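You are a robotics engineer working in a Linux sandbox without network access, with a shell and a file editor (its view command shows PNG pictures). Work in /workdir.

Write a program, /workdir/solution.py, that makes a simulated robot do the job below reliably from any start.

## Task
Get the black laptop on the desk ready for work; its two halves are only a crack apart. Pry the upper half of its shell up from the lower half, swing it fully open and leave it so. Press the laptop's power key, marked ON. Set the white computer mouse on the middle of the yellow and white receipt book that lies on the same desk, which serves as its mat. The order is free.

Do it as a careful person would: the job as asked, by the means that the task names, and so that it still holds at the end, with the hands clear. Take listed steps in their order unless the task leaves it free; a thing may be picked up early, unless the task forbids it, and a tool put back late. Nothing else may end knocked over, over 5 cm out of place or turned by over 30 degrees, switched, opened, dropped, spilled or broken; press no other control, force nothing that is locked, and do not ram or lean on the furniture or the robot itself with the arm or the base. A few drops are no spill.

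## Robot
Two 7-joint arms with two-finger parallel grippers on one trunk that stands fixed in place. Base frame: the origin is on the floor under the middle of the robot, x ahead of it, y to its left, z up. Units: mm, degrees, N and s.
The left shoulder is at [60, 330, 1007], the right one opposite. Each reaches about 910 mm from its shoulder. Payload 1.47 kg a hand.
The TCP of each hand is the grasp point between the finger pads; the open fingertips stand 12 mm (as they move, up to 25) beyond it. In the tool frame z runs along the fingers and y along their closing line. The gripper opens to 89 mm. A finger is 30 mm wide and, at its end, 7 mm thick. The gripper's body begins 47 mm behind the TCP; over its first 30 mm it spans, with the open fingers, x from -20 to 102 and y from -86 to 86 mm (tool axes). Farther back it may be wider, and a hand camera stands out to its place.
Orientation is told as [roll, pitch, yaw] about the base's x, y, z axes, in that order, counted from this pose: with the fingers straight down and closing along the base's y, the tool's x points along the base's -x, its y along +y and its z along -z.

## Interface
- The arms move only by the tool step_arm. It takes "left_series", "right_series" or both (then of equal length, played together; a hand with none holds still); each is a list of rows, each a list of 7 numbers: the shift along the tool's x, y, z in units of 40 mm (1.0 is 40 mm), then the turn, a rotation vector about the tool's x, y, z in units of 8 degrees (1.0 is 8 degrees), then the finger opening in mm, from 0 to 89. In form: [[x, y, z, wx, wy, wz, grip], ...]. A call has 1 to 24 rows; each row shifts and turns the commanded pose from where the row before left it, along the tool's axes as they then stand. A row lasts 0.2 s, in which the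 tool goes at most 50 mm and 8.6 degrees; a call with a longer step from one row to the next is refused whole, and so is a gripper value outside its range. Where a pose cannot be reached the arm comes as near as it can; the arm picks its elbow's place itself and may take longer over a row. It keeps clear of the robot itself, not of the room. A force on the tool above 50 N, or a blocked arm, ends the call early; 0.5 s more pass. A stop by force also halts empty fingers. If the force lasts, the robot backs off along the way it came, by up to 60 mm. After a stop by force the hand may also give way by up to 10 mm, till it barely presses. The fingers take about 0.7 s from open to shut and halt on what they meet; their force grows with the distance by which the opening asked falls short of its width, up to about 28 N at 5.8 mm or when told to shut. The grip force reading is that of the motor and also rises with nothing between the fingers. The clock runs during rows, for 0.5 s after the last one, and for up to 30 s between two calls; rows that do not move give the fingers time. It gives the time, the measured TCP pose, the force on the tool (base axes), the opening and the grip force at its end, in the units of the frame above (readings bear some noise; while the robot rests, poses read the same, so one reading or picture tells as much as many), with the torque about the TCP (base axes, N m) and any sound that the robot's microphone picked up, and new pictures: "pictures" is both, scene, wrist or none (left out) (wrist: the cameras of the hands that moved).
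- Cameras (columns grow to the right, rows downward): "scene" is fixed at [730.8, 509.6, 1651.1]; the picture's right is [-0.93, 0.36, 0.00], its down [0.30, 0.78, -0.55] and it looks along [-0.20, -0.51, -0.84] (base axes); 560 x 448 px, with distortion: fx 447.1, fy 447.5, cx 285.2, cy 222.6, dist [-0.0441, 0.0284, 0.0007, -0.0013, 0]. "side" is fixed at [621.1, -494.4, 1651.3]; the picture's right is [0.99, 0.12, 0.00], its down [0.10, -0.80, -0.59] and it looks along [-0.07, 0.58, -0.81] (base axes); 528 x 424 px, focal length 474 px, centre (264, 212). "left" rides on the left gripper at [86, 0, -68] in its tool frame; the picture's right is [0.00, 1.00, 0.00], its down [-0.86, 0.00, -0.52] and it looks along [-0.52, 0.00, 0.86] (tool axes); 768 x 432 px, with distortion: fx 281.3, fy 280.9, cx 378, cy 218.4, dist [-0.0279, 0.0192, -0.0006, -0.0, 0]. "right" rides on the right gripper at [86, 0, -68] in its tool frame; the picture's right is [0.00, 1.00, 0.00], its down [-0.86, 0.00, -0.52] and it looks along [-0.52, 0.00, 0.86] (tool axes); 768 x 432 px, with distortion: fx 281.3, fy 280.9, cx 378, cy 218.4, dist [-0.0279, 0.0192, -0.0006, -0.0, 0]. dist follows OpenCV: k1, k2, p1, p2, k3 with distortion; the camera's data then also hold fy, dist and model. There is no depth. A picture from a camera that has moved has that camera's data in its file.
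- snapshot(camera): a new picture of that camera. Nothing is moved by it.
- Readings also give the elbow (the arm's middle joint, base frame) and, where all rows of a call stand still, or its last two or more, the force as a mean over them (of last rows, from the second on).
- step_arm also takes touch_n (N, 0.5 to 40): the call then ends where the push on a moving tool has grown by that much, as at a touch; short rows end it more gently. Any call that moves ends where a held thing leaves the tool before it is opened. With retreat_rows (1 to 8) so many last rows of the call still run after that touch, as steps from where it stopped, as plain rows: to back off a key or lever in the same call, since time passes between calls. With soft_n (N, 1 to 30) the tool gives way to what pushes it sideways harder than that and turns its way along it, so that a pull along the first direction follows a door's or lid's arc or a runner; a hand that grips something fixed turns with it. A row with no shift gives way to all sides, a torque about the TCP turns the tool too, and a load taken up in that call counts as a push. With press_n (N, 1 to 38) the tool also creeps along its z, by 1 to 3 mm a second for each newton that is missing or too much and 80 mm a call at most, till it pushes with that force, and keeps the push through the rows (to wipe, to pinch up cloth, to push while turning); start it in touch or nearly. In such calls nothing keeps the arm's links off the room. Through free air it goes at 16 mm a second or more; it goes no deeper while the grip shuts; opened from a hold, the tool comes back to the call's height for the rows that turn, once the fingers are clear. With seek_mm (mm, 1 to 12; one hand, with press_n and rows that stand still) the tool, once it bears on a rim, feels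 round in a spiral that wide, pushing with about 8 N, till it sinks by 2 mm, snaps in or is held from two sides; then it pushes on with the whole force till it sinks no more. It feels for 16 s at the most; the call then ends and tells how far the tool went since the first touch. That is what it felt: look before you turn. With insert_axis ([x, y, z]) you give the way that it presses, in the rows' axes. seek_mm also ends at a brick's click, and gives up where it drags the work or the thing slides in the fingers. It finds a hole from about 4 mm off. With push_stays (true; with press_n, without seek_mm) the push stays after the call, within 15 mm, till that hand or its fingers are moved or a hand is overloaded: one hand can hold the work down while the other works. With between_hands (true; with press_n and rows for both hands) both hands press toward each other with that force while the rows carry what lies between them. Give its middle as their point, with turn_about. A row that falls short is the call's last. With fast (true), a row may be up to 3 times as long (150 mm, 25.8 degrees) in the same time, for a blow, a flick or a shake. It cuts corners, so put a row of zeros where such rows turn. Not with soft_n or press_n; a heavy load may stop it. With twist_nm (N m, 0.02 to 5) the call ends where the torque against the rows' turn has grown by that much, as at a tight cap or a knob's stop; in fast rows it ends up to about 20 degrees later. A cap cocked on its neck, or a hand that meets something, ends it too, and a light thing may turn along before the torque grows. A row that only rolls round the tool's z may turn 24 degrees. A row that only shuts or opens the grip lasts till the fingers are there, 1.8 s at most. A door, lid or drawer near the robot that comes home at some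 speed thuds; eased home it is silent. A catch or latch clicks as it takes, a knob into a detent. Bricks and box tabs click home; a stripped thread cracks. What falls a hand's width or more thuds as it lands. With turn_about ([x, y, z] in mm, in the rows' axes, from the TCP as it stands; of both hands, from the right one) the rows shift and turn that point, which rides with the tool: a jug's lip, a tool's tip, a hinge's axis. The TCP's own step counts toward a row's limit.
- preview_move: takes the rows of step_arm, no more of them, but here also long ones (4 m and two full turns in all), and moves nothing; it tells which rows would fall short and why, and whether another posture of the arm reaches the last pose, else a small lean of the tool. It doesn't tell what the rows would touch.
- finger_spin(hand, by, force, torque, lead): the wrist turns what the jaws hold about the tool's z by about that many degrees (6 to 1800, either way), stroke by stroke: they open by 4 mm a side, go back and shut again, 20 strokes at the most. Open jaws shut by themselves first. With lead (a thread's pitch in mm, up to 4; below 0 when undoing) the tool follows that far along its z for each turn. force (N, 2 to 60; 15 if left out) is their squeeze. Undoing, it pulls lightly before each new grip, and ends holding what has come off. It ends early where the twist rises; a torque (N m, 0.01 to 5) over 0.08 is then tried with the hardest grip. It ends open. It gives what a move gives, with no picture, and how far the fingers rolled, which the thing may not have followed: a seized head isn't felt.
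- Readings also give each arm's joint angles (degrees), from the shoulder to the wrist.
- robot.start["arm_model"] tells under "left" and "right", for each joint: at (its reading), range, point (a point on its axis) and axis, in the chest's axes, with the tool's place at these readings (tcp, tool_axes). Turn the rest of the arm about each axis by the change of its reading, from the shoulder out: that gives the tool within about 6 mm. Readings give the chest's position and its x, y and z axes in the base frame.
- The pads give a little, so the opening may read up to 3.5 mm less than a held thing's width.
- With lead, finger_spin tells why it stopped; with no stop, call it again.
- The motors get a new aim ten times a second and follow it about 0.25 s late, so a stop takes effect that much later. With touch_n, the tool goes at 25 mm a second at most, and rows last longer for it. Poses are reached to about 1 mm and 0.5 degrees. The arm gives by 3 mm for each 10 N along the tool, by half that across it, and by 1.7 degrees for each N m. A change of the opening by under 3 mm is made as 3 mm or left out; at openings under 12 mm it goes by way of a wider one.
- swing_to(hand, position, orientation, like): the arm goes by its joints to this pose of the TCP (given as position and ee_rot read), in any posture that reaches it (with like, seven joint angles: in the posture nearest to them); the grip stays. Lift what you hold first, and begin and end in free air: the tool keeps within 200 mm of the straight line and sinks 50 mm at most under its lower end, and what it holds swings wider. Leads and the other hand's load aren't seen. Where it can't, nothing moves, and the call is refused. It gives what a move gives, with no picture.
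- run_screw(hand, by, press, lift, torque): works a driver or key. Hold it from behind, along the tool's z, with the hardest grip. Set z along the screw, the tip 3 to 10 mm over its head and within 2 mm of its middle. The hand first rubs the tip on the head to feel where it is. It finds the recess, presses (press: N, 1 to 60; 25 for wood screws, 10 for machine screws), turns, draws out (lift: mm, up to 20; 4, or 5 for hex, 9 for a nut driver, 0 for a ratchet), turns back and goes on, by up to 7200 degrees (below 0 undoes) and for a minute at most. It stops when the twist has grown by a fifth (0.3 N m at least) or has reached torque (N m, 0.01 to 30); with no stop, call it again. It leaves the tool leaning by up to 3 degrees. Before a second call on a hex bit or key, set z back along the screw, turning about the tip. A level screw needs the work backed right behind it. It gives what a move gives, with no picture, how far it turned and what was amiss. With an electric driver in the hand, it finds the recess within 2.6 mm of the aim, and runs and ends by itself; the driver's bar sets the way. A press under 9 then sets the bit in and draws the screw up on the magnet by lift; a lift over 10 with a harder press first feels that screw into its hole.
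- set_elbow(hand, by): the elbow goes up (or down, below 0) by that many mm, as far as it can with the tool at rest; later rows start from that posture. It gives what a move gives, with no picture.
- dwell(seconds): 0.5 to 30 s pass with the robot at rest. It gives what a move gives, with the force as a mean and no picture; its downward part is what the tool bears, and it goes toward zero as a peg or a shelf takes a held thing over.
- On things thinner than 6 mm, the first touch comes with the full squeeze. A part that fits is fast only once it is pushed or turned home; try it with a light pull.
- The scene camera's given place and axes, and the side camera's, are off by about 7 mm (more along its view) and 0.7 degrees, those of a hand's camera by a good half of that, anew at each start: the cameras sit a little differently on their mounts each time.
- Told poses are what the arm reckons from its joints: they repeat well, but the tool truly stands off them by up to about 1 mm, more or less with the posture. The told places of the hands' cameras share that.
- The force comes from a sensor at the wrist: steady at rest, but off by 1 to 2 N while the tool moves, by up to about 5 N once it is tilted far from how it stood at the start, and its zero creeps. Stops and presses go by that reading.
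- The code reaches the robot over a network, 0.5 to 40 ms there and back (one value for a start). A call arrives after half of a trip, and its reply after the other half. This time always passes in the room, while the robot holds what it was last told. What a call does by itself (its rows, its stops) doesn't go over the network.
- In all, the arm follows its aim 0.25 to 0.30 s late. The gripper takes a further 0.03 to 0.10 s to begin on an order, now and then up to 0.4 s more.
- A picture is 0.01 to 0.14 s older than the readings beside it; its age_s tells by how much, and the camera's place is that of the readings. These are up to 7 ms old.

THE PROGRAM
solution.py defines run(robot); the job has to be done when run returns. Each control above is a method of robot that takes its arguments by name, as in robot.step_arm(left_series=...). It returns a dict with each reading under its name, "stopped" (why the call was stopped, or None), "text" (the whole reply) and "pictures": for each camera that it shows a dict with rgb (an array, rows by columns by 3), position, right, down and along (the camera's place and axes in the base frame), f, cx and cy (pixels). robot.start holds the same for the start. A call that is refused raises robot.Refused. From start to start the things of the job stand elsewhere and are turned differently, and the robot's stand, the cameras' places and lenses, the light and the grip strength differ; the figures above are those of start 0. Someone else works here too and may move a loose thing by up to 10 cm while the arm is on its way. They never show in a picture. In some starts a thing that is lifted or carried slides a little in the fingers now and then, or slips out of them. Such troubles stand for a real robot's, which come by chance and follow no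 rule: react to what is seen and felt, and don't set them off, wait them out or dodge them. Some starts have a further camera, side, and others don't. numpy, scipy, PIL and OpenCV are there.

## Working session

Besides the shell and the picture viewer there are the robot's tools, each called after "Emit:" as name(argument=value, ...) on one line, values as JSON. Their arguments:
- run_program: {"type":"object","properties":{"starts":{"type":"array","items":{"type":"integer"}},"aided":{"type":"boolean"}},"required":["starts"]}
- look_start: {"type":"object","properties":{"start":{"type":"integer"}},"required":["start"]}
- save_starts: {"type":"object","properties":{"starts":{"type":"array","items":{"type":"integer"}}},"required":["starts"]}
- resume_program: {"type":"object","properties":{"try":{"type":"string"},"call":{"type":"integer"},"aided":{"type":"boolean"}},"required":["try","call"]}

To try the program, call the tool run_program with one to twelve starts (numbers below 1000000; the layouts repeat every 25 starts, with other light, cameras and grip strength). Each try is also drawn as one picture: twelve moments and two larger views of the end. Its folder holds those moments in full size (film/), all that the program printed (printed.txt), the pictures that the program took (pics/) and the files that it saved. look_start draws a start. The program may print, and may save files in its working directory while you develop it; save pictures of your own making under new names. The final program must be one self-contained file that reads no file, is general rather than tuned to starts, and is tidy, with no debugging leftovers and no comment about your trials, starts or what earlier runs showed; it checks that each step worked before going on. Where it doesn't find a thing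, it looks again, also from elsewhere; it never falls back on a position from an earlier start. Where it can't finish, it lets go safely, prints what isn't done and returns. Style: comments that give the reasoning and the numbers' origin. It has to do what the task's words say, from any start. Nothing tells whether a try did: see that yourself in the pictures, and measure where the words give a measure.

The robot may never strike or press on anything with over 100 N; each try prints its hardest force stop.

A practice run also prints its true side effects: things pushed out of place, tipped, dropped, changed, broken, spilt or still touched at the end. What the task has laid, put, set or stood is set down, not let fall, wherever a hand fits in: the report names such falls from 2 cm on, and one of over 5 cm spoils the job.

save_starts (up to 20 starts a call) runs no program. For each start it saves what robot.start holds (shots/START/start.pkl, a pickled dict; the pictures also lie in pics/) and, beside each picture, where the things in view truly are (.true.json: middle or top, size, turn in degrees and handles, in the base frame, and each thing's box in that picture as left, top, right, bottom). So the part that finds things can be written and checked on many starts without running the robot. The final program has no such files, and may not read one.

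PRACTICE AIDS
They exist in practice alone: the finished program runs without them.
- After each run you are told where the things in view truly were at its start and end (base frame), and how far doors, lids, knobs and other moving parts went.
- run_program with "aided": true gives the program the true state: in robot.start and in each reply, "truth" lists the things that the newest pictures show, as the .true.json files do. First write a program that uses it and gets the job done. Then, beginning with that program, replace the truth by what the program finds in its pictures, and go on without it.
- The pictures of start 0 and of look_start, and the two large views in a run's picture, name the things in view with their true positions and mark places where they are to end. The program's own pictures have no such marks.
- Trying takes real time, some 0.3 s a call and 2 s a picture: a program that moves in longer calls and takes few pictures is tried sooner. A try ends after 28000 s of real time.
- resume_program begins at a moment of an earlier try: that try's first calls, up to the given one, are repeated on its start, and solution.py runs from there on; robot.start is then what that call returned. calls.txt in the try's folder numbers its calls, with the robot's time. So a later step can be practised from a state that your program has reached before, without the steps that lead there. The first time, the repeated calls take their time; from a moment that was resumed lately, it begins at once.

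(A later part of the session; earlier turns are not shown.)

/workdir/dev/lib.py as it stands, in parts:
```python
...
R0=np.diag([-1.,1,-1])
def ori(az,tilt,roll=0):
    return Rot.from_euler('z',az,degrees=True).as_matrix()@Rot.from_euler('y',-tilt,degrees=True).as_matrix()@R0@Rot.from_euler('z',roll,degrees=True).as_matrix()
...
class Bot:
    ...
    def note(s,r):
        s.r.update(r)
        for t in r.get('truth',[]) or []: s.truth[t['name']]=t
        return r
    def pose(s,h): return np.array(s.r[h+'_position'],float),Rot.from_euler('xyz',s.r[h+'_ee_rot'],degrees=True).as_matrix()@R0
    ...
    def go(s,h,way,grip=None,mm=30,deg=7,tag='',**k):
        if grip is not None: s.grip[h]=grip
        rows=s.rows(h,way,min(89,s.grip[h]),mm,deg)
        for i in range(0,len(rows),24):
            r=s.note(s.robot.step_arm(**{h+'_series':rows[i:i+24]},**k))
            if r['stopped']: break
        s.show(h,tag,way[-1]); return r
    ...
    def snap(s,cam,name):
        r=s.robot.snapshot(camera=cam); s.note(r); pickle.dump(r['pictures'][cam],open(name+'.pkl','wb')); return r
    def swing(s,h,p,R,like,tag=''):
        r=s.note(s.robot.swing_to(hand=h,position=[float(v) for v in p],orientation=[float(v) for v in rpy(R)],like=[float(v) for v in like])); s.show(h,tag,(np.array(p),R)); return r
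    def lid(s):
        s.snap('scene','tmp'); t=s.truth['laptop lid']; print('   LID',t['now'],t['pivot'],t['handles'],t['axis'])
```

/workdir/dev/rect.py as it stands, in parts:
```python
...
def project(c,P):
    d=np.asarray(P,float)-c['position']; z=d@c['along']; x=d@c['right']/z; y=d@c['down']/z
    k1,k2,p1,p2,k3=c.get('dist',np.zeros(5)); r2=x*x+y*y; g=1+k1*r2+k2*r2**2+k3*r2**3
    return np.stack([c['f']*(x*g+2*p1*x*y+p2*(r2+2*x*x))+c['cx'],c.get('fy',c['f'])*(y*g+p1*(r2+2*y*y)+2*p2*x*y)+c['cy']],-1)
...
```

View /workdir/dev/v.jpg

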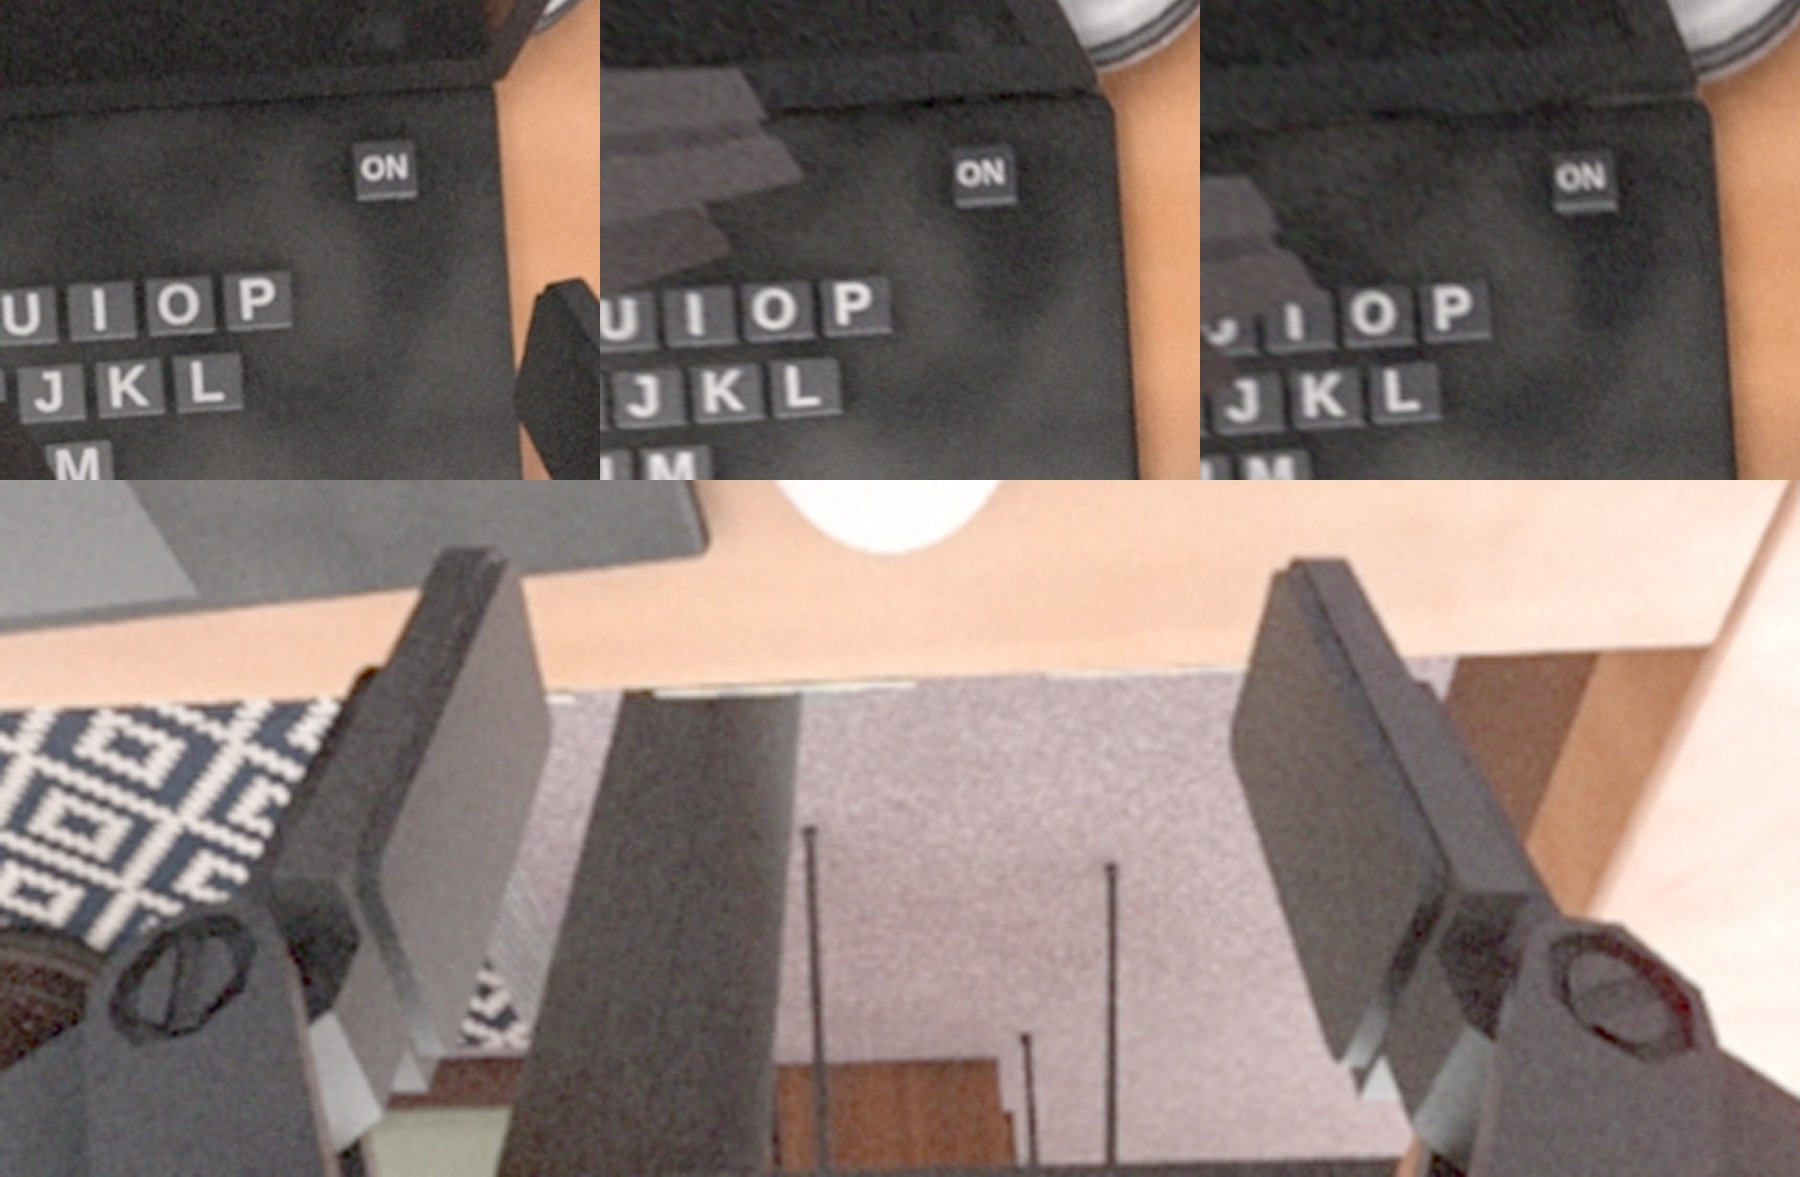

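```bash
cd /workdir; cat > dev/common.py <<'E'
import pickle,json,glob,cv2,numpy as np
np.set_printoptions(precision=2,suppress=True,linewidth=200)
def start(s):
    d=pickle.load(open(f'/workdir/shots/{s}/start.pkl','rb')); T={}
    for f in glob.glob(f'/workdir/shots/{s}/pics/*.true.json'):
        for t in json.load(open(f))['things']: T[t['name']]=t
    piv=np.array(T['laptop lid']['pivot'])
    T['laptop']=np.array([piv[0]-99.3,piv[1]-1.9,750,1.1])
    m=T['wireless mouse']; T['mouse']=np.array([*m['centre'][:2],750,m['yaw']-90])
    m=T['receipt book']; T['book']=np.array([*m['centre'][:2],750,m['yaw']+90])
    return d,T
def place(p,pts):
    a=np.radians(p[3]); R=np.array([[np.cos(a),-np.sin(a),0],[np.sin(a),np.cos(a),0],[0,0,1]])
    return np.array(pts,float)@R.T+p[:3]
E
cat > dev/col.py <<'E'
import sys; sys.path.insert(0,'dev')
from common import *; from rect import project
S={k:[] for k in('wood','mouse','yellow','cream','lid','paper')}
for s in range(25):
    d,T=start(s)
    for cam,c in d['pictures'].items():
        def col(p,pts):
            uv=project(c,place(p,pts)).round().astype(int); H,W=c['rgb'].shape[:2]
            return np.median(c['rgb'][uv[:,1].clip(0,H-1),uv[:,0].clip(0,W-1)],0)
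        g=lambda xs,ys,z:[(x,y,z) for x in xs for y in ys]
        S['wood'].append(col(T['laptop'],g(range(-110,20,10),range(-370,-190,10),0)))
        S['mouse'].append(col(T['mouse'],g(range(-25,26,5),range(-10,11,5),22)))
        S['yellow'].append(col(T['book'],g(range(-25,5,5),range(-30,31,5),10)))
        S['cream'].append(col(T['book'],g(range(-66,-52,5),range(-30,31,5),10)))
        S['lid'].append(col(T['laptop'],g(range(-80,80,10),range(-130,131,10),30)))
        S['paper'].append(col(T['laptop'],g(range(40,70,5),range(-360,-220,10),0)))
W=np.array(S['wood'])
for k,v in S.items():
    v=np.array(v)+.1; q=lambda x:np.percentile(x,[0,5,25,50,75,95,100])
    print(k,'\n R',q(v[:,0]),'\n G/R',q(v[:,1]/v[:,0]),'\n B/R',q(v[:,2]/v[:,0]),'\n B/G',q(v[:,2]/v[:,1]),'\n R/wR',q(v[:,0]/W[:,0]))
E
python3 dev/col.py
```

```text
wood 
 R [125.1  144.07 165.85 180.1  195.1  219.3  240.1 ] 
 G/R [0.56 0.58 0.62 0.63 0.66 0.68 0.7 ] 
 B/R [0.33 0.36 0.39 0.42 0.45 0.49 0.5 ] 
 B/G [0.59 0.61 0.63 0.66 0.69 0.73 0.76] 
 R/wR [1. 1. 1. 1. 1. 1. 1.]
mouse 
 R [120.1 151.  188.1 207.6 228.1 254.1 255.1] 
 G/R [0.64 0.92 0.95 0.98 1.   1.02 1.03] 
 B/R [0.5  0.89 0.94 0.98 1.01 1.07 1.11] 
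 B/G [0.78 0.95 0.98 1.   1.02 1.06 1.09] 
 R/wR [0.75 0.94 1.09 1.15 1.19 1.28 1.44]
yellow 
 R [145.1  188.9  214.22 229.35 243.35 255.1  255.1 ] 
 G/R [0.72 0.78 0.81 0.83 0.85 0.89 1.  ] 
 B/R [0.1  0.12 0.16 0.17 0.21 0.24 0.35] 
 B/G [0.13 0.16 0.19 0.21 0.24 0.28 0.39] 
 R/wR [1.03 1.13 1.21 1.26 1.32 1.42 1.59]
cream 
 R [ 14.1 167.9 207.1 228.1 245.1 255.1 255.1] 
 G/R [0.82 0.9  0.93 0.95 0.98 1.   1.  ] 
 B/R [0.31 0.73 0.78 0.83 0.88 0.93 1.02] 
 B/G [0.37 0.8  0.85 0.87 0.9  0.93 1.02] 
 R/wR [0.11 0.98 1.16 1.25 1.33 1.44 1.65]
lid 
 R [14.1  19.1  23.1  26.1  28.35 35.15 41.1 ] 
 G/R [0.79 0.88 0.94 0.97 1.   1.07 1.1 ] 
 B/R [0.66 0.8  0.88 0.94 1.03 1.12 1.17] 
 B/G [0.83 0.9  0.94 0.96 1.   1.08 1.13] 
 R/wR [0.11 0.13 0.13 0.14 0.15 0.18 0.19]
paper 
 R [130.1  157.03 177.35 194.6  207.35 229.25 253.1 ] 
 G/R [0.87 0.94 0.98 0.99 1.02 1.05 1.09] 
 B/R [0.92 1.05 1.1  1.16 1.2  1.27 1.32] 
 B/G [1.   1.09 1.13 1.15 1.19 1.22 1.25] 
 R/wR [0.98 1.02 1.04 1.07 1.09 1.15 1.23]
```

```bash
cd /workdir; cat > dev/off.py <<'E'
import sys; sys.path.insert(0,'dev')
from common import *; from lib import Rot,R0
np.set_printoptions(precision=2)
for s in range(0,25,3):
    d,T=start(s)
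    for h in('left','right'):
        R=Rot.from_euler('xyz',d[h+'_ee_rot'],degrees=True).as_matrix()@R0; c=d['pictures'][h]
        print(s,h,R.T@(c['position']-d[h+'_position']),np.round(R.T@c['along'],4).tolist(),c['f'],c['cx'],c['cy'],c['dist'].tolist())
E
python3 dev/off.py; python3 - <<'E'
import pickle,numpy as np,sys
sys.path.insert(0,'/workdir/dev')
from lib import *
np.set_printoptions(precision=2)
for n,p,R in(('k0',[769.2,-127.8,845.8],ori(5,40,-90)),('k3',[728.9,-126.2,863.3],ori(5,40,-90)),('m0',[690.2,-211.3,839.4],ori(-5,0,180)),('m4',[690.1,-211.3,850.2],ori(-5,0,180))):
    c=pickle.load(open(f'/workdir/runs/005_start0/{n}.pkl','rb'))
    z=np.array([c['right'],c['down'],c['along']]); N=np.array([[0,1,0],[-.8559,0,-.5171],[-.5171,0,.8559]]); R=z.T@N
    print(n,R.T@(c['position']-p))
E
```

```text
0 left [ 87.8    0.03 -67.3 ] [-0.5171, -0.0008, 0.8559] 281.3 378.0 218.4 [-0.0279, 0.0192, -0.0006, -0.0, 0.0]
0 right [ 87.2   0.  -66.8] [-0.5171, -0.0011, 0.8559] 281.3 378.0 218.4 [-0.0279, 0.0192, -0.0006, -0.0, 0.0]
3 left [ 87.2   1.3 -67.5] [-0.518, -0.0006, 0.8553] 281.3 378.0 218.4 [-0.0279, 0.0192, -0.0006, -0.0, 0.0]
3 right [ 87.2    0.25 -66.8 ] [-0.519, 0.0001, 0.8548] 281.3 378.0 218.4 [-0.0279, 0.0192, -0.0006, -0.0, 0.0]
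6 left [ 86.98  -1.1  -67.65] [-0.5161, -0.0005, 0.8565] 281.3 378.0 218.4 [-0.0279, 0.0192, -0.0006, -0.0, 0.0]
6 right [ 86.9  -0.4 -66.6] [-0.5165, 0.0005, 0.8563] 281.3 378.0 218.4 [-0.0279, 0.0192, -0.0006, -0.0, 0.0]
9 left [ 87.8   0.4 -67.3] [-0.5168, 0.0006, 0.8562] 281.3 378.0 218.4 [-0.0279, 0.0192, -0.0006, -0.0, 0.0]
9 right [ 87.2   0.1 -66.8] [-0.5165, 0.0004, 0.8563] 281.3 378.0 218.4 [-0.0279, 0.0192, -0.0006, -0.0, 0.0]
12 left [ 85.88   0.28 -67.35] [-0.5166, 0.0006, 0.8562] 281.3 378.0 218.4 [-0.0279, 0.0192, -0.0006, -0.0, 0.0]
12 right [ 86.4   0.1 -66.8] [-0.5182, 0.0005, 0.8553] 281.3 378.0 218.4 [-0.0279, 0.0192, -0.0006, -0.0, 0.0]
15 left [ 87.1   -0.95 -67.1 ] [-0.5171, 0.0002, 0.8559] 281.3 378.0 218.4 [-0.0279, 0.0192, -0.0006, -0.0, 0.0]
15 right [ 86.82  -0.5  -67.15] [-0.5176, 0.0006, 0.8557] 281.3 378.0 218.4 [-0.0279, 0.0192, -0.0006, -0.0, 0.0]
18 left [ 85.2  -0.2 -66.9] [-0.5166, 0.0008, 0.8563] 281.3 378.0 218.4 [-0.0279, 0.0192, -0.0006, -0.0, 0.0]
18 right [ 85.58   0.   -66.75] [-0.5151, 0.0011, 0.8572] 281.3 378.0 218.4 [-0.0279, 0.0192, -0.0006, -0.0, 0.0]
21 left [ 87.8  -0.3 -67.3] [-0.5181, 0.0003, 0.8553] 281.3 378.0 218.4 [-0.0279, 0.0192, -0.0006, -0.0, 0.0]
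21 right [ 87.    0.  -66.8] [-0.5176, 0.0004, 0.8556] 281.3 378.0 218.4 [-0.0279, 0.0192, -0.0006, -0.0, 0.0]
24 left [ 85.44  -0.48 -67.4 ] [-0.5168, -0.0002, 0.8561] 281.3 378.0 218.4 [-0.0279, 0.0192, -0.0006, -0.0, 0.0]
24 right [ 86.4  -0.3 -66.9] [-0.5164, -0.0006, 0.8564] 281.3 378.0 218.4 [-0.0279, 0.0192, -0.0006, -0.0, 0.0]
k0 [ 86.53   1.19 -67.52]
k3 [ 86.53   1.   -67.15]
m0 [ 86.    -0.06 -66.46]
m4 [ 85.98  -0.13 -66.82]
```

```bash
cd /workdir; cat > dev/see.py <<'E'
import itertools

import cv2
import numpy as np
from scipy.spatial.transform import Rotation

# ---------------------------------------------------------------- measures
LAPTOP = (218.0, 306.0, 10.5)
HINGE = np.array([99.5, 0.0, 14.0])
LID_LENGTH, LID_THICK = 207.0, 5.0
BOOK = (160.0, 100.0, 10.0)
MOUSE = (50.0, 29.0, 20.0)
MOUSE_WAIST = 12.0
FINGER_HALF, TIP_THICK, FINGER_THICK = 15.0, 6.3, 11.3

DOWN = np.diag([-1.0, 1.0, -1.0])


def turn(axis, degrees):
    return Rotation.from_euler(axis, degrees, degrees=True).as_matrix()


def ramp(value, zero, one):
    return np.clip((value - zero) / (one - zero), 0.0, 1.0)


def wrap(degrees, period=360.0):
    return (degrees + period / 2) % period - period / 2


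def placed(pose, points):
    return np.asarray(points, float) @ turn("z", pose[3]).T + pose[:3]


def local(pose, points):
    return (np.asarray(points, float) - pose[:3]) @ turn("z", pose[3])


def tip_reach(opening):
    return np.sqrt(55.0 ** 2 - (opening / 2 - 8.5) ** 2) - 30.5


def box(xs, ys, zs, cuts=2):
    return np.array(list(itertools.product(np.linspace(*xs, cuts), np.linspace(*ys, cuts), zs)))


def finger_parts(opening):
    tip, inner = tip_reach(opening), opening / 2
    wide = (-FINGER_HALF, FINGER_HALF)
    parts = []
    for side in ([1, 1, 1], [1, -1, 1]):
        parts += [box(wide, (inner, inner + TIP_THICK), (tip - 36, tip)) * side,
                  box(wide, (inner + 2, inner + FINGER_THICK), (tip - 36, tip - 18)) * side]
    return parts


class View:
    def __init__(self, picture, origin=None, axes=None, blind=()):
        self.origin = np.asarray(picture["position"] if origin is None else origin, float)
        self.axes = np.array([picture[k] for k in ("right", "down", "along")]) if axes is None else axes
        self.focal = np.array([picture["f"], picture.get("fy", picture["f"])])
        self.centre = np.array([picture["cx"], picture["cy"]])
        self.dist = picture.get("dist", np.zeros(5))
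        rgb = cv2.GaussianBlur(np.asarray(picture["rgb"], np.float32), (0, 0), 0.8) + 1
        r, g, b = cv2.split(rgb)
        wood = ramp(g / r, 0.80, 0.72) * ramp(g / r, 0.45, 0.53) * ramp(b / g, 0.45, 0.55) * ramp(b / g, 0.92, 0.82) * ramp(r, 50, 80)
        level = np.median(r[wood > 0.8]) if np.any(wood > 0.8) else 180.0
        self.rgb = rgb / level
        self.maps = {
            "wood": wood,
            "dark": ramp(r / level, 0.85, 0.25),
            "white": ramp(b / r, 0.50, 0.92) * ramp(b / level, 0.25, 0.60),
            "yellow": ramp(b / g, 0.55, 0.38) * ramp(g / r, 0.66, 0.75) * ramp(r / level, 0.45, 0.75),
            "cover": np.maximum(ramp(g / r, 0.62, 0.88), ramp(r / level, 0.5, 0.2)),
            "light": rgb.mean(axis=2) / level,
        }
        clear = np.ones(r.shape, np.uint8)
        for part in blind:
            cv2.fillConvexPoly(clear, cv2.convexHull(self.project(part).astype(np.int32)), 0)
        self.maps["clear"] = cv2.erode(clear, np.ones((13, 13))).astype(np.float32)

    def depth(self, points):
        return (points - self.origin) @ self.axes[2]

    def rays(self, points):
        seen = (points - self.origin) @ self.axes.T
        return seen[..., :2] / np.maximum(seen[..., 2:], 1.0)

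    def project(self, points):
        x, y = np.moveaxis(np.clip(self.rays(points), -4, 4), -1, 0)
        k1, k2, p1, p2, k3 = self.dist
        r2 = x * x + y * y
        gain = 1 + r2 * (k1 + r2 * (k2 + r2 * k3))
        bent = np.stack([x * gain + 2 * p1 * x * y + p2 * (r2 + 2 * x * x),
                         y * gain + p1 * (r2 + 2 * y * y) + 2 * p2 * x * y], axis=-1)
        return bent * self.focal + self.centre

    def read(self, name, pixels):
        return cv2.remap(self.maps[name], pixels.astype(np.float32), None, cv2.INTER_LINEAR)


def outline(view, parts, spacing):
    hulls, first = [], 0
    for part in parts:
        ahead = np.flatnonzero(view.depth(part) > 15)
        if len(ahead) >= 3:
            flat = view.rays(part[ahead]).astype(np.float32)
            order = cv2.convexHull(flat, returnPoints=False)[:, 0]
            if len(order) >= 3:
                hulls.append((first + ahead[order], flat[order]))
        first += len(part)
    corners, weights, nudged = np.vstack(parts), [], []
    for ring, polygon in hulls:
        after = np.roll(ring, -1)
        length = np.linalg.norm(corners[after] - corners[ring], axis=1)
        ends = np.cumsum(length)
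        along = np.arange(spacing / 2, ends[-1], spacing)
        edge = np.searchsorted(ends, along)
        share = 1 - (ends[edge] - along) / length[edge]
        a, b = ring[edge], after[edge]
        flat = view.rays(corners[a] + share[:, None] * (corners[b] - corners[a]))
        free = np.ones(len(a), bool)
        for _, other in hulls:
            if other is not polygon:
                free &= [cv2.pointPolygonTest(other, point, True) < -2e-3 for point in flat.tolist()]
        weights.append(np.column_stack([a, b, share])[free])
    return np.vstack(weights) if weights else np.zeros((0, 3))


def on_edges(parts, marks, slide=0.0):
    corners = np.vstack(parts)
    a, b = corners[marks[:, 0].astype(int)], corners[marks[:, 1].astype(int)]
    return a + (marks[:, 2:] + slide) * (b - a)


def match_edges(view, parts, feature, spacing, radius, least):
    marks = outline(view, parts, spacing)
    if len(marks) == 0:
        return None
    points = on_edges(parts, marks)
    pixels = view.project(points)
    tangent = view.project(on_edges(parts, marks, 1e-3)) - pixels
    normal = tangent[:, ::-1] * [1, -1] / (np.linalg.norm(tangent, axis=1, keepdims=True) + 1e-12)
    seen = view.read("clear", pixels[None])[0] > 0.99
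    if not seen.any():
        return None
    marks, points, pixels, normal = marks[seen], points[seen], pixels[seen], normal[seen]
    reach = np.maximum(radius * view.focal[0] / view.depth(points), 2.0)
    offsets = np.arange(-np.ceil(reach.max()) - 2, np.ceil(reach.max()) + 2.1, 0.5)
    line = pixels[:, None] + offsets[:, None] * normal[:, None]
    profile, clear = view.read(feature, line), view.read("clear", line)
    drop = (profile[:, :-6] - profile[:, 6:]) * (np.minimum(clear[:, :-6], clear[:, 6:]) > 0.99)
    offsets = offsets[3:-3]
    peak = (drop >= np.roll(drop, 1, 1)) & (drop >= np.roll(drop, -1, 1)) & (abs(offsets) <= reach[:, None])
    best = np.argmax(peak * drop * (1 - 0.5 * (offsets / reach[:, None]) ** 2), axis=1)
    rows = np.arange(len(best))
    found = peak[rows, best] & (drop[rows, best] > least)
    return marks, normal, pixels + offsets[best, None] * normal, found


def fit(shape, guess, sigma, views, feature, spacing, radii, least=0.15):
    guess, sigma = np.array(guess, float), np.array(sigma, float)
    value, quality, seen = guess.copy(), 0.0, 0
    spread = sigma
    for radius in radii:
        matches = [(v, match_edges(v, shape(value), feature, spacing, radius, least)) for v in views]
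        matches = [(v, m) for v, m in matches if m is not None]
        if not matches:
            break
        found = np.concatenate([m[3] for _, m in matches])
        size = np.concatenate([v.depth(on_edges(shape(value), m[0])) / v.focal[0] for v, m in matches])

        def misses(p):
            parts = shape(p)
            return np.concatenate([((v.project(on_edges(parts, marks)) - edge) * normal).sum(1)
                                   for v, (marks, normal, edge, _) in matches])

        scale = np.maximum(radius / size / 4, 0.7)
        for _ in range(3):
            miss = misses(value)
            slope = np.column_stack([misses(value + step) - miss for step in 0.05 * np.eye(len(value))]) / 0.05
            weight = found / (1 + (miss / scale) ** 2) ** 2
            stiffness = slope.T @ (weight[:, None] * slope) + np.diag(sigma ** -2)
            value -= np.linalg.solve(stiffness, slope.T @ (weight * miss) + (value - guess) / sigma ** 2)
        quality = np.mean(found & (abs(misses(value)) < np.maximum(1.2, 1.0 / size)))
        seen = len(found)
        spread = np.sqrt(np.diag(np.linalg.inv(stiffness)))
    return value, quality, seen, spread


def draw(view, parts, spacing=3, k=1, gamma=0.7):
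    im = (255 * np.clip(view.rgb[:, :, ::-1] * 0.7, 0, 1) ** gamma).astype(np.uint8)
    im[view.maps['clear'] < 1, 0] += 40
    im = cv2.resize(im, None, fx=k, fy=k, interpolation=cv2.INTER_CUBIC)
    marks = outline(view, parts, spacing)
    if len(marks):
        for p in view.project(on_edges(parts, marks)):
            cv2.circle(im, tuple(((p + .5) * k - .5).round().astype(int).tolist()), 1, (0, 255, 0), -1)
    return im
E
cat > dev/t_f.py <<'E'
import sys; sys.path.insert(0,'dev')
from common import *; import see; from see import *
N=np.array([[0,1,0],[-.8559,0,-.5171],[-.5171,0,.8559]]); C=np.array([86.3,0,-67.])
def shape(p,w=88.9):
    R=Rotation.from_rotvec(p[3:6],degrees=True).as_matrix()
    return [(V-C)@R.T+C+p[:3] for V in finger_parts(w)]
knuck=[box((-20,25),(s*30,s*75),(-45,-19)) for s in(1,-1)]
res=[];ims=[]
for s in range(25):
    d,T=start(s)
    for h in('left','right'):
        v=View(d['pictures'][h],C,N,knuck)
        p,q,n,sp=fit(shape,np.zeros(6),[2.5]*3+[.3]*3,[v],'dark',1.5,(7,5,3,2,1),0.1)
        res.append(p); print(s,h,p,round(q,2),n,sp)
        if s<4: ims.append(draw(v,shape(p),1.5,2)[480:,340:1200])
print(np.median(res,0),np.std(res,0))
cv2.imwrite('dev/v.jpg',np.vstack([np.hstack(ims[i:i+2]) for i in range(0,8,2)]))
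E
python3 dev/t_f.py
```

```text
0 left [ 0.51 -0.23  3.9  -0.05  0.07  0.05] 0.11 94 [0.46 0.69 0.62 0.3  0.29 0.29]
0 right [-1.98  2.29  4.05 -0.11  0.01  0.06] 0.45 91 [0.45 0.64 0.67 0.29 0.28 0.27]
1 left [-1.77 -0.99  3.4  -0.07  0.05  0.07] 0.32 90 [0.37 0.64 0.65 0.29 0.29 0.29]
1 right [-2.63 -3.29  5.25 -0.12  0.07  0.27] 0.54 93 [0.37 0.64 0.48 0.21 0.28 0.24]
2 left [-1.   -1.92  3.39  0.03  0.05  0.05] 0.3 90 [0.37 0.64 0.66 0.28 0.29 0.29]
2 right [ 2.43  1.35 -1.87  0.04  0.01 -0.09] 0.31 78 [0.42 0.68 0.44 0.24 0.29 0.27]
3 left [ 0.35 -1.79  2.88 -0.06  0.04  0.13] 0.21 89 [0.42 0.65 0.56 0.25 0.29 0.24]
3 right [ 1.73 -1.7   0.37 -0.16  0.05  0.2 ] 0.65 83 [0.33 0.62 0.42 0.19 0.27 0.24]
4 left [-1.4  -0.48  4.69  0.08  0.08 -0.04] 0.26 92 [0.4  0.66 0.63 0.29 0.29 0.28]
4 right [-1.57 -1.55  3.01  0.07  0.04  0.01] 0.44 88 [0.4  0.63 0.58 0.25 0.28 0.26]
5 left [ 2.16  1.24  2.45  0.02  0.1  -0.08] 0.17 93 [0.94 0.9  1.2  0.29 0.29 0.29]
5 right [ 2.24 -2.1  -1.61 -0.09  0.01  0.16] 0.49 79 [0.35 0.63 0.41 0.2  0.28 0.23]
6 left [-0.36  1.85  4.05 -0.07  0.07  0.01] 0.19 93 [0.48 0.68 0.53 0.24 0.29 0.24]
6 right [-0.46 -3.41  2.06  0.04  0.03  0.13] 0.55 87 [0.35 0.63 0.45 0.2  0.28 0.24]
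7 left [ 1.48 -0.1   0.93  0.05  0.04 -0.06] 0.3 86 [0.44 0.67 0.47 0.21 0.28 0.24]
7 right [ 0.97  1.12 -2.78  0.09 -0.04 -0.16] 0.44 70 [0.37 0.64 0.62 0.27 0.29 0.27]
8 left [-4.16 -2.3   0.05  0.04 -0.08  0.06] 0.22 90 [0.45 0.66 2.49 0.29 0.29 0.29]
8 right [ 7.67  0.02 -5.03  0.07  0.01 -0.02] 0.55 76 [0.35 0.64 0.46 0.2  0.28 0.25]
9 left [-0.75 -1.58  5.7   0.05  0.12  0.01] 0.46 97 [0.36 0.62 0.6  0.28 0.29 0.27]
9 right [ 1.39  0.01  4.6  -0.04  0.07  0.06] 0.47 97 [0.35 0.65 0.62 0.28 0.28 0.27]
10 left [ 0.2  -1.67 -0.58  0.1  -0.01 -0.03] 0.38 78 [0.37 0.64 0.49 0.23 0.29 0.26]
10 right [-2.19 -0.55  1.09  0.02 -0.01  0.  ] 0.47 83 [0.36 0.61 0.62 0.29 0.28 0.27]
11 left [-1.56 -0.74  1.41 -0.02 -0.01  0.02] 0.39 83 [0.37 0.63 0.64 0.29 0.29 0.29]
11 right [-0.33 -3.27  1.89  0.16 -0.02  0.07] 0.62 85 [0.33 0.61 0.43 0.19 0.27 0.24]
12 left [ 2.21 -1.64  2.21  0.09  0.1  -0.02] 0.09 90 [0.54 0.73 0.61 0.25 0.29 0.24]
12 right [ 0.28 -2.07 -0.66  0.05 -0.02  0.07] 0.35 78 [0.53 0.72 0.74 0.29 0.29 0.28]
13 left [ 3.19 -0.43  1.71  0.07  0.09 -0.03] 0.49 90 [0.37 0.64 0.48 0.24 0.28 0.21]
13 right [ 6.42 -2.27 -0.24  0.08  0.1   0.08] 0.38 88 [0.5  0.71 0.58 0.23 0.28 0.24]
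14 left [ 4.19  2.59 -0.46  0.16  0.04 -0.23] 0.26 87 [0.47 0.68 0.5  0.21 0.29 0.24]
14 right [ 4.66 -2.22 -1.38 -0.12  0.03  0.16] 0.49 85 [0.34 0.65 0.45 0.2  0.28 0.24]
15 left [ 1.61  1.28  3.06  0.02  0.09 -0.08] 0.1 94 [0.7  0.78 0.93 0.3  0.29 0.29]
15 right [ 3.1   2.74  0.24 -0.22  0.1  -0.05] 0.57 87 [0.36 0.62 0.46 0.22 0.28 0.24]
16 left [-2.9   1.16  3.81  0.12 -0.03 -0.15] 0.28 88 [0.56 0.7  0.57 0.24 0.29 0.25]
16 right [ 4.55 -0.89  2.95 -0.12  0.16  0.13] 0.4 95 [0.38 0.63 0.52 0.22 0.28 0.24]
17 left [-2.33 -1.67  3.59  0.18  0.01 -0.1 ] 0.53 89 [0.38 0.62 0.55 0.23 0.29 0.24]
17 right [ 5.41 -2.12 -0.    0.01  0.1   0.06] 0.36 90 [0.41 0.65 0.62 0.29 0.28 0.28]
18 left [ 2.04  2.96  1.03  0.01  0.07 -0.11] 0.24 88 [0.45 0.68 0.8  0.28 0.29 0.28]
18 right [-1.4   0.86 -0.89  0.   -0.06 -0.01] 0.55 66 [0.5  0.66 0.77 0.29 0.29 0.28]
19 left [ 2.36  0.96  0.85  0.12  0.08 -0.16] 0.14 86 [1.2  1.03 1.16 0.24 0.29 0.24]
19 right [ 1.31  5.55 -0.07 -0.14  0.07 -0.23] 0.78 85 [0.37 0.63 0.46 0.22 0.28 0.24]
20 left [-4.7  -2.38  4.26  0.08  0.02  0.02] 0.41 87 [0.99 0.66 0.47 0.28 0.29 0.26]
20 right [ 2.05 -0.46 -0.57  0.04  0.02  0.03] 0.63 81 [0.34 0.63 0.44 0.19 0.28 0.24]
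21 left [ 2.81 -0.45  1.17  0.05  0.08 -0.04] 0.25 88 [0.38 0.66 0.59 0.24 0.29 0.27]
21 right [ 1.57 -0.73  1.27 -0.    0.04  0.08] 0.3 88 [0.51 0.69 0.53 0.25 0.28 0.25]
22 left [ 1.35  0.58 -1.79 -0.03 -0.01 -0.  ] 0.13 79 [0.62 0.69 0.5  0.29 0.29 0.29]
22 right [ 1.16 -0.58 -1.01  0.06 -0.01  0.01] 0.54 76 [0.37 0.64 0.53 0.23 0.29 0.27]
23 left [-0.43 -2.49  1.83  0.19  0.02 -0.1 ] 0.37 84 [0.65 0.73 0.74 0.23 0.29 0.25]
23 right [ 3.69 -2.32 -4.3  -0.14 -0.06  0.15] 0.48 64 [0.37 0.65 0.49 0.25 0.29 0.27]
24 left [-0.32 -2.96  2.93  0.07  0.04  0.07] 0.24 92 [0.37 0.64 0.5  0.24 0.29 0.27]
24 right [ 1.76 -1.07  0.38 -0.03  0.03  0.07] 0.42 83 [0.46 0.68 0.51 0.27 0.28 0.27]
[ 1.23 -0.74  1.22  0.03  0.04  0.01] [2.57 1.86 2.38 0.09 0.05 0.1 ]
```

View /workdir/dev/v.jpg

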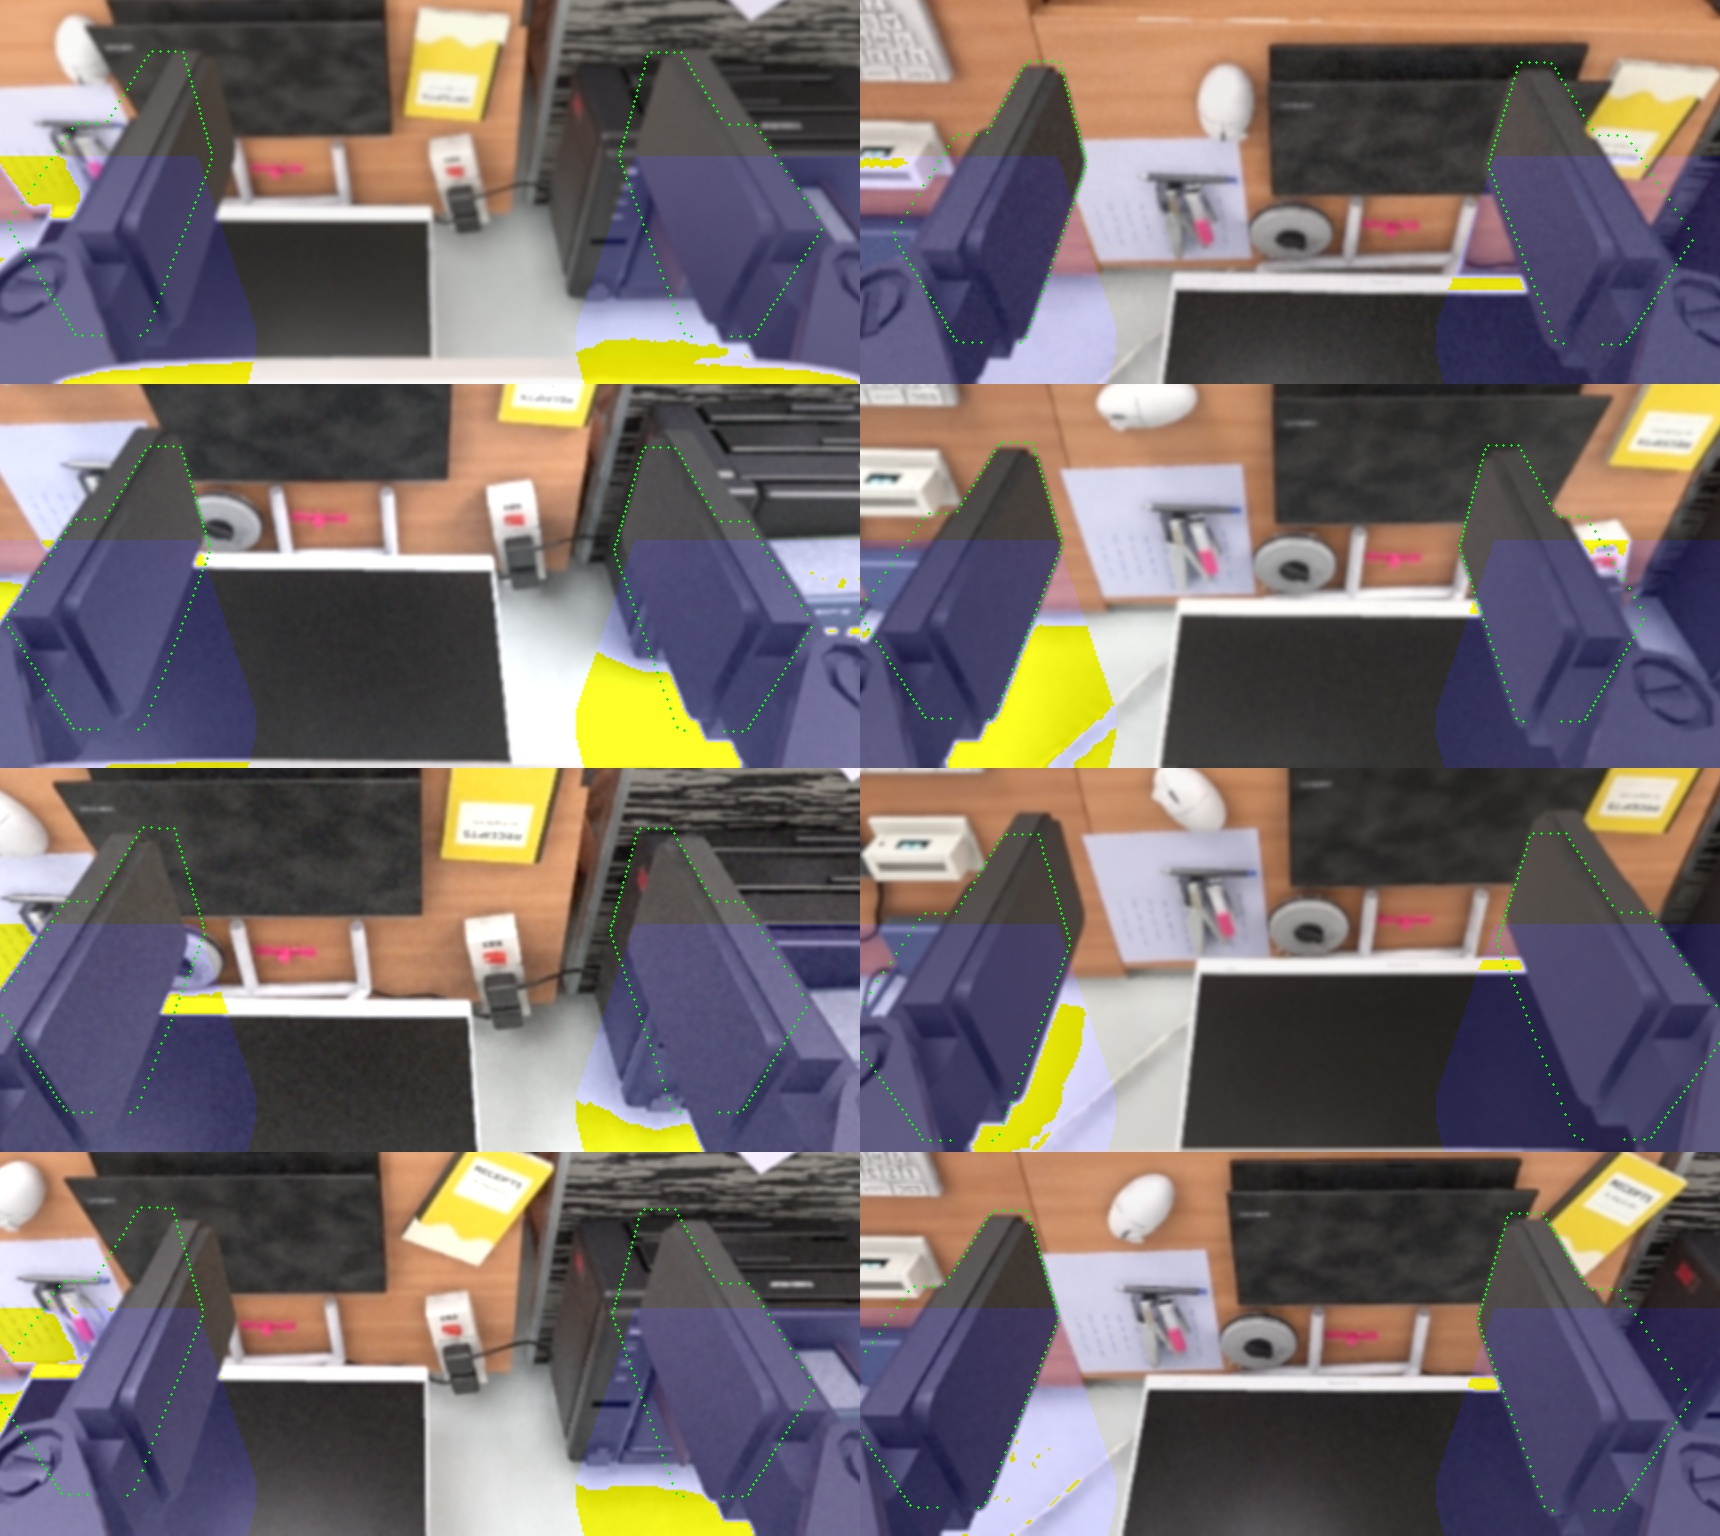

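```bash
cd /workdir; python3 - <<'E'
s=open('dev/lib.py').read()
s=s.replace("pickle.dump(r['pictures'][cam],open(name+'.pkl','wb'))","pickle.dump(dict(r['pictures'][cam],read={k:v for k,v in r.items() if k not in('pictures','text')}),open(name+'.pkl','wb'))")
open('dev/lib.py','w').write(s)
E
cat > dev/e4.py <<'E'
def run(robot):
    b=Bot(robot); lid=b.truth['laptop lid']; piv=np.array(lid['pivot'])
    def up(R): return -R[:,1] if R[2,1]<0 else R[:,1]
    b.note(robot.step_arm(left_series=[[0,0,0,0,0,0,0]],right_series=[[0,0,0,0,0,0,0]])); b.grip={'left':0,'right':0}
    b.snap('left','shut_l'); r=b.snap('right','shut_r'); print(list(r))
    for h,sg in(('right',1),('left',-1)):
        b.swing(h,[560,-250*sg,1150],ori(0,70,0),[15,10,0,110,0,-10,-165],'wall')
        b.snap(h,'wall0_'+h[0])
        b.go(h,[b.pose(h)],89); b.go(h,[b.pose(h)],89); b.snap(h,'wall89_'+h[0]); b.go(h,[b.pose(h)],0)
    RL=ori(-20,60,90); RR=ori(20,68,-90)
    pr=np.array([piv[0]-185,piv[1]-40,775])-24*RR[:,2]
    pl=np.array([piv[0]-194,piv[1]+65,775])-24*RL[:,2]
    b.swing('right',pr+[-70,-20,70],RR,[34,22,0,148,17,-50,86],'pre')
    b.swing('left',pl+[-70,20,70],RL,[34,22,0,148,17,-50,86],'pre')
    b.snap('left','look_l'); b.snap('right','look_r'); b.snap('scene','look_c')
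    b.go('left',[(pl+[-40,0,0],RL)],tag='front')
    b.go('right',[(pr+[-50,0,0],RR)],tag='front')
    b.snap('left','front_l'); b.snap('right','front_r');b.snap('scene','front_c')
E
cat dev/lib.py dev/e4.py > solution.py
```

```text
(no output)
```

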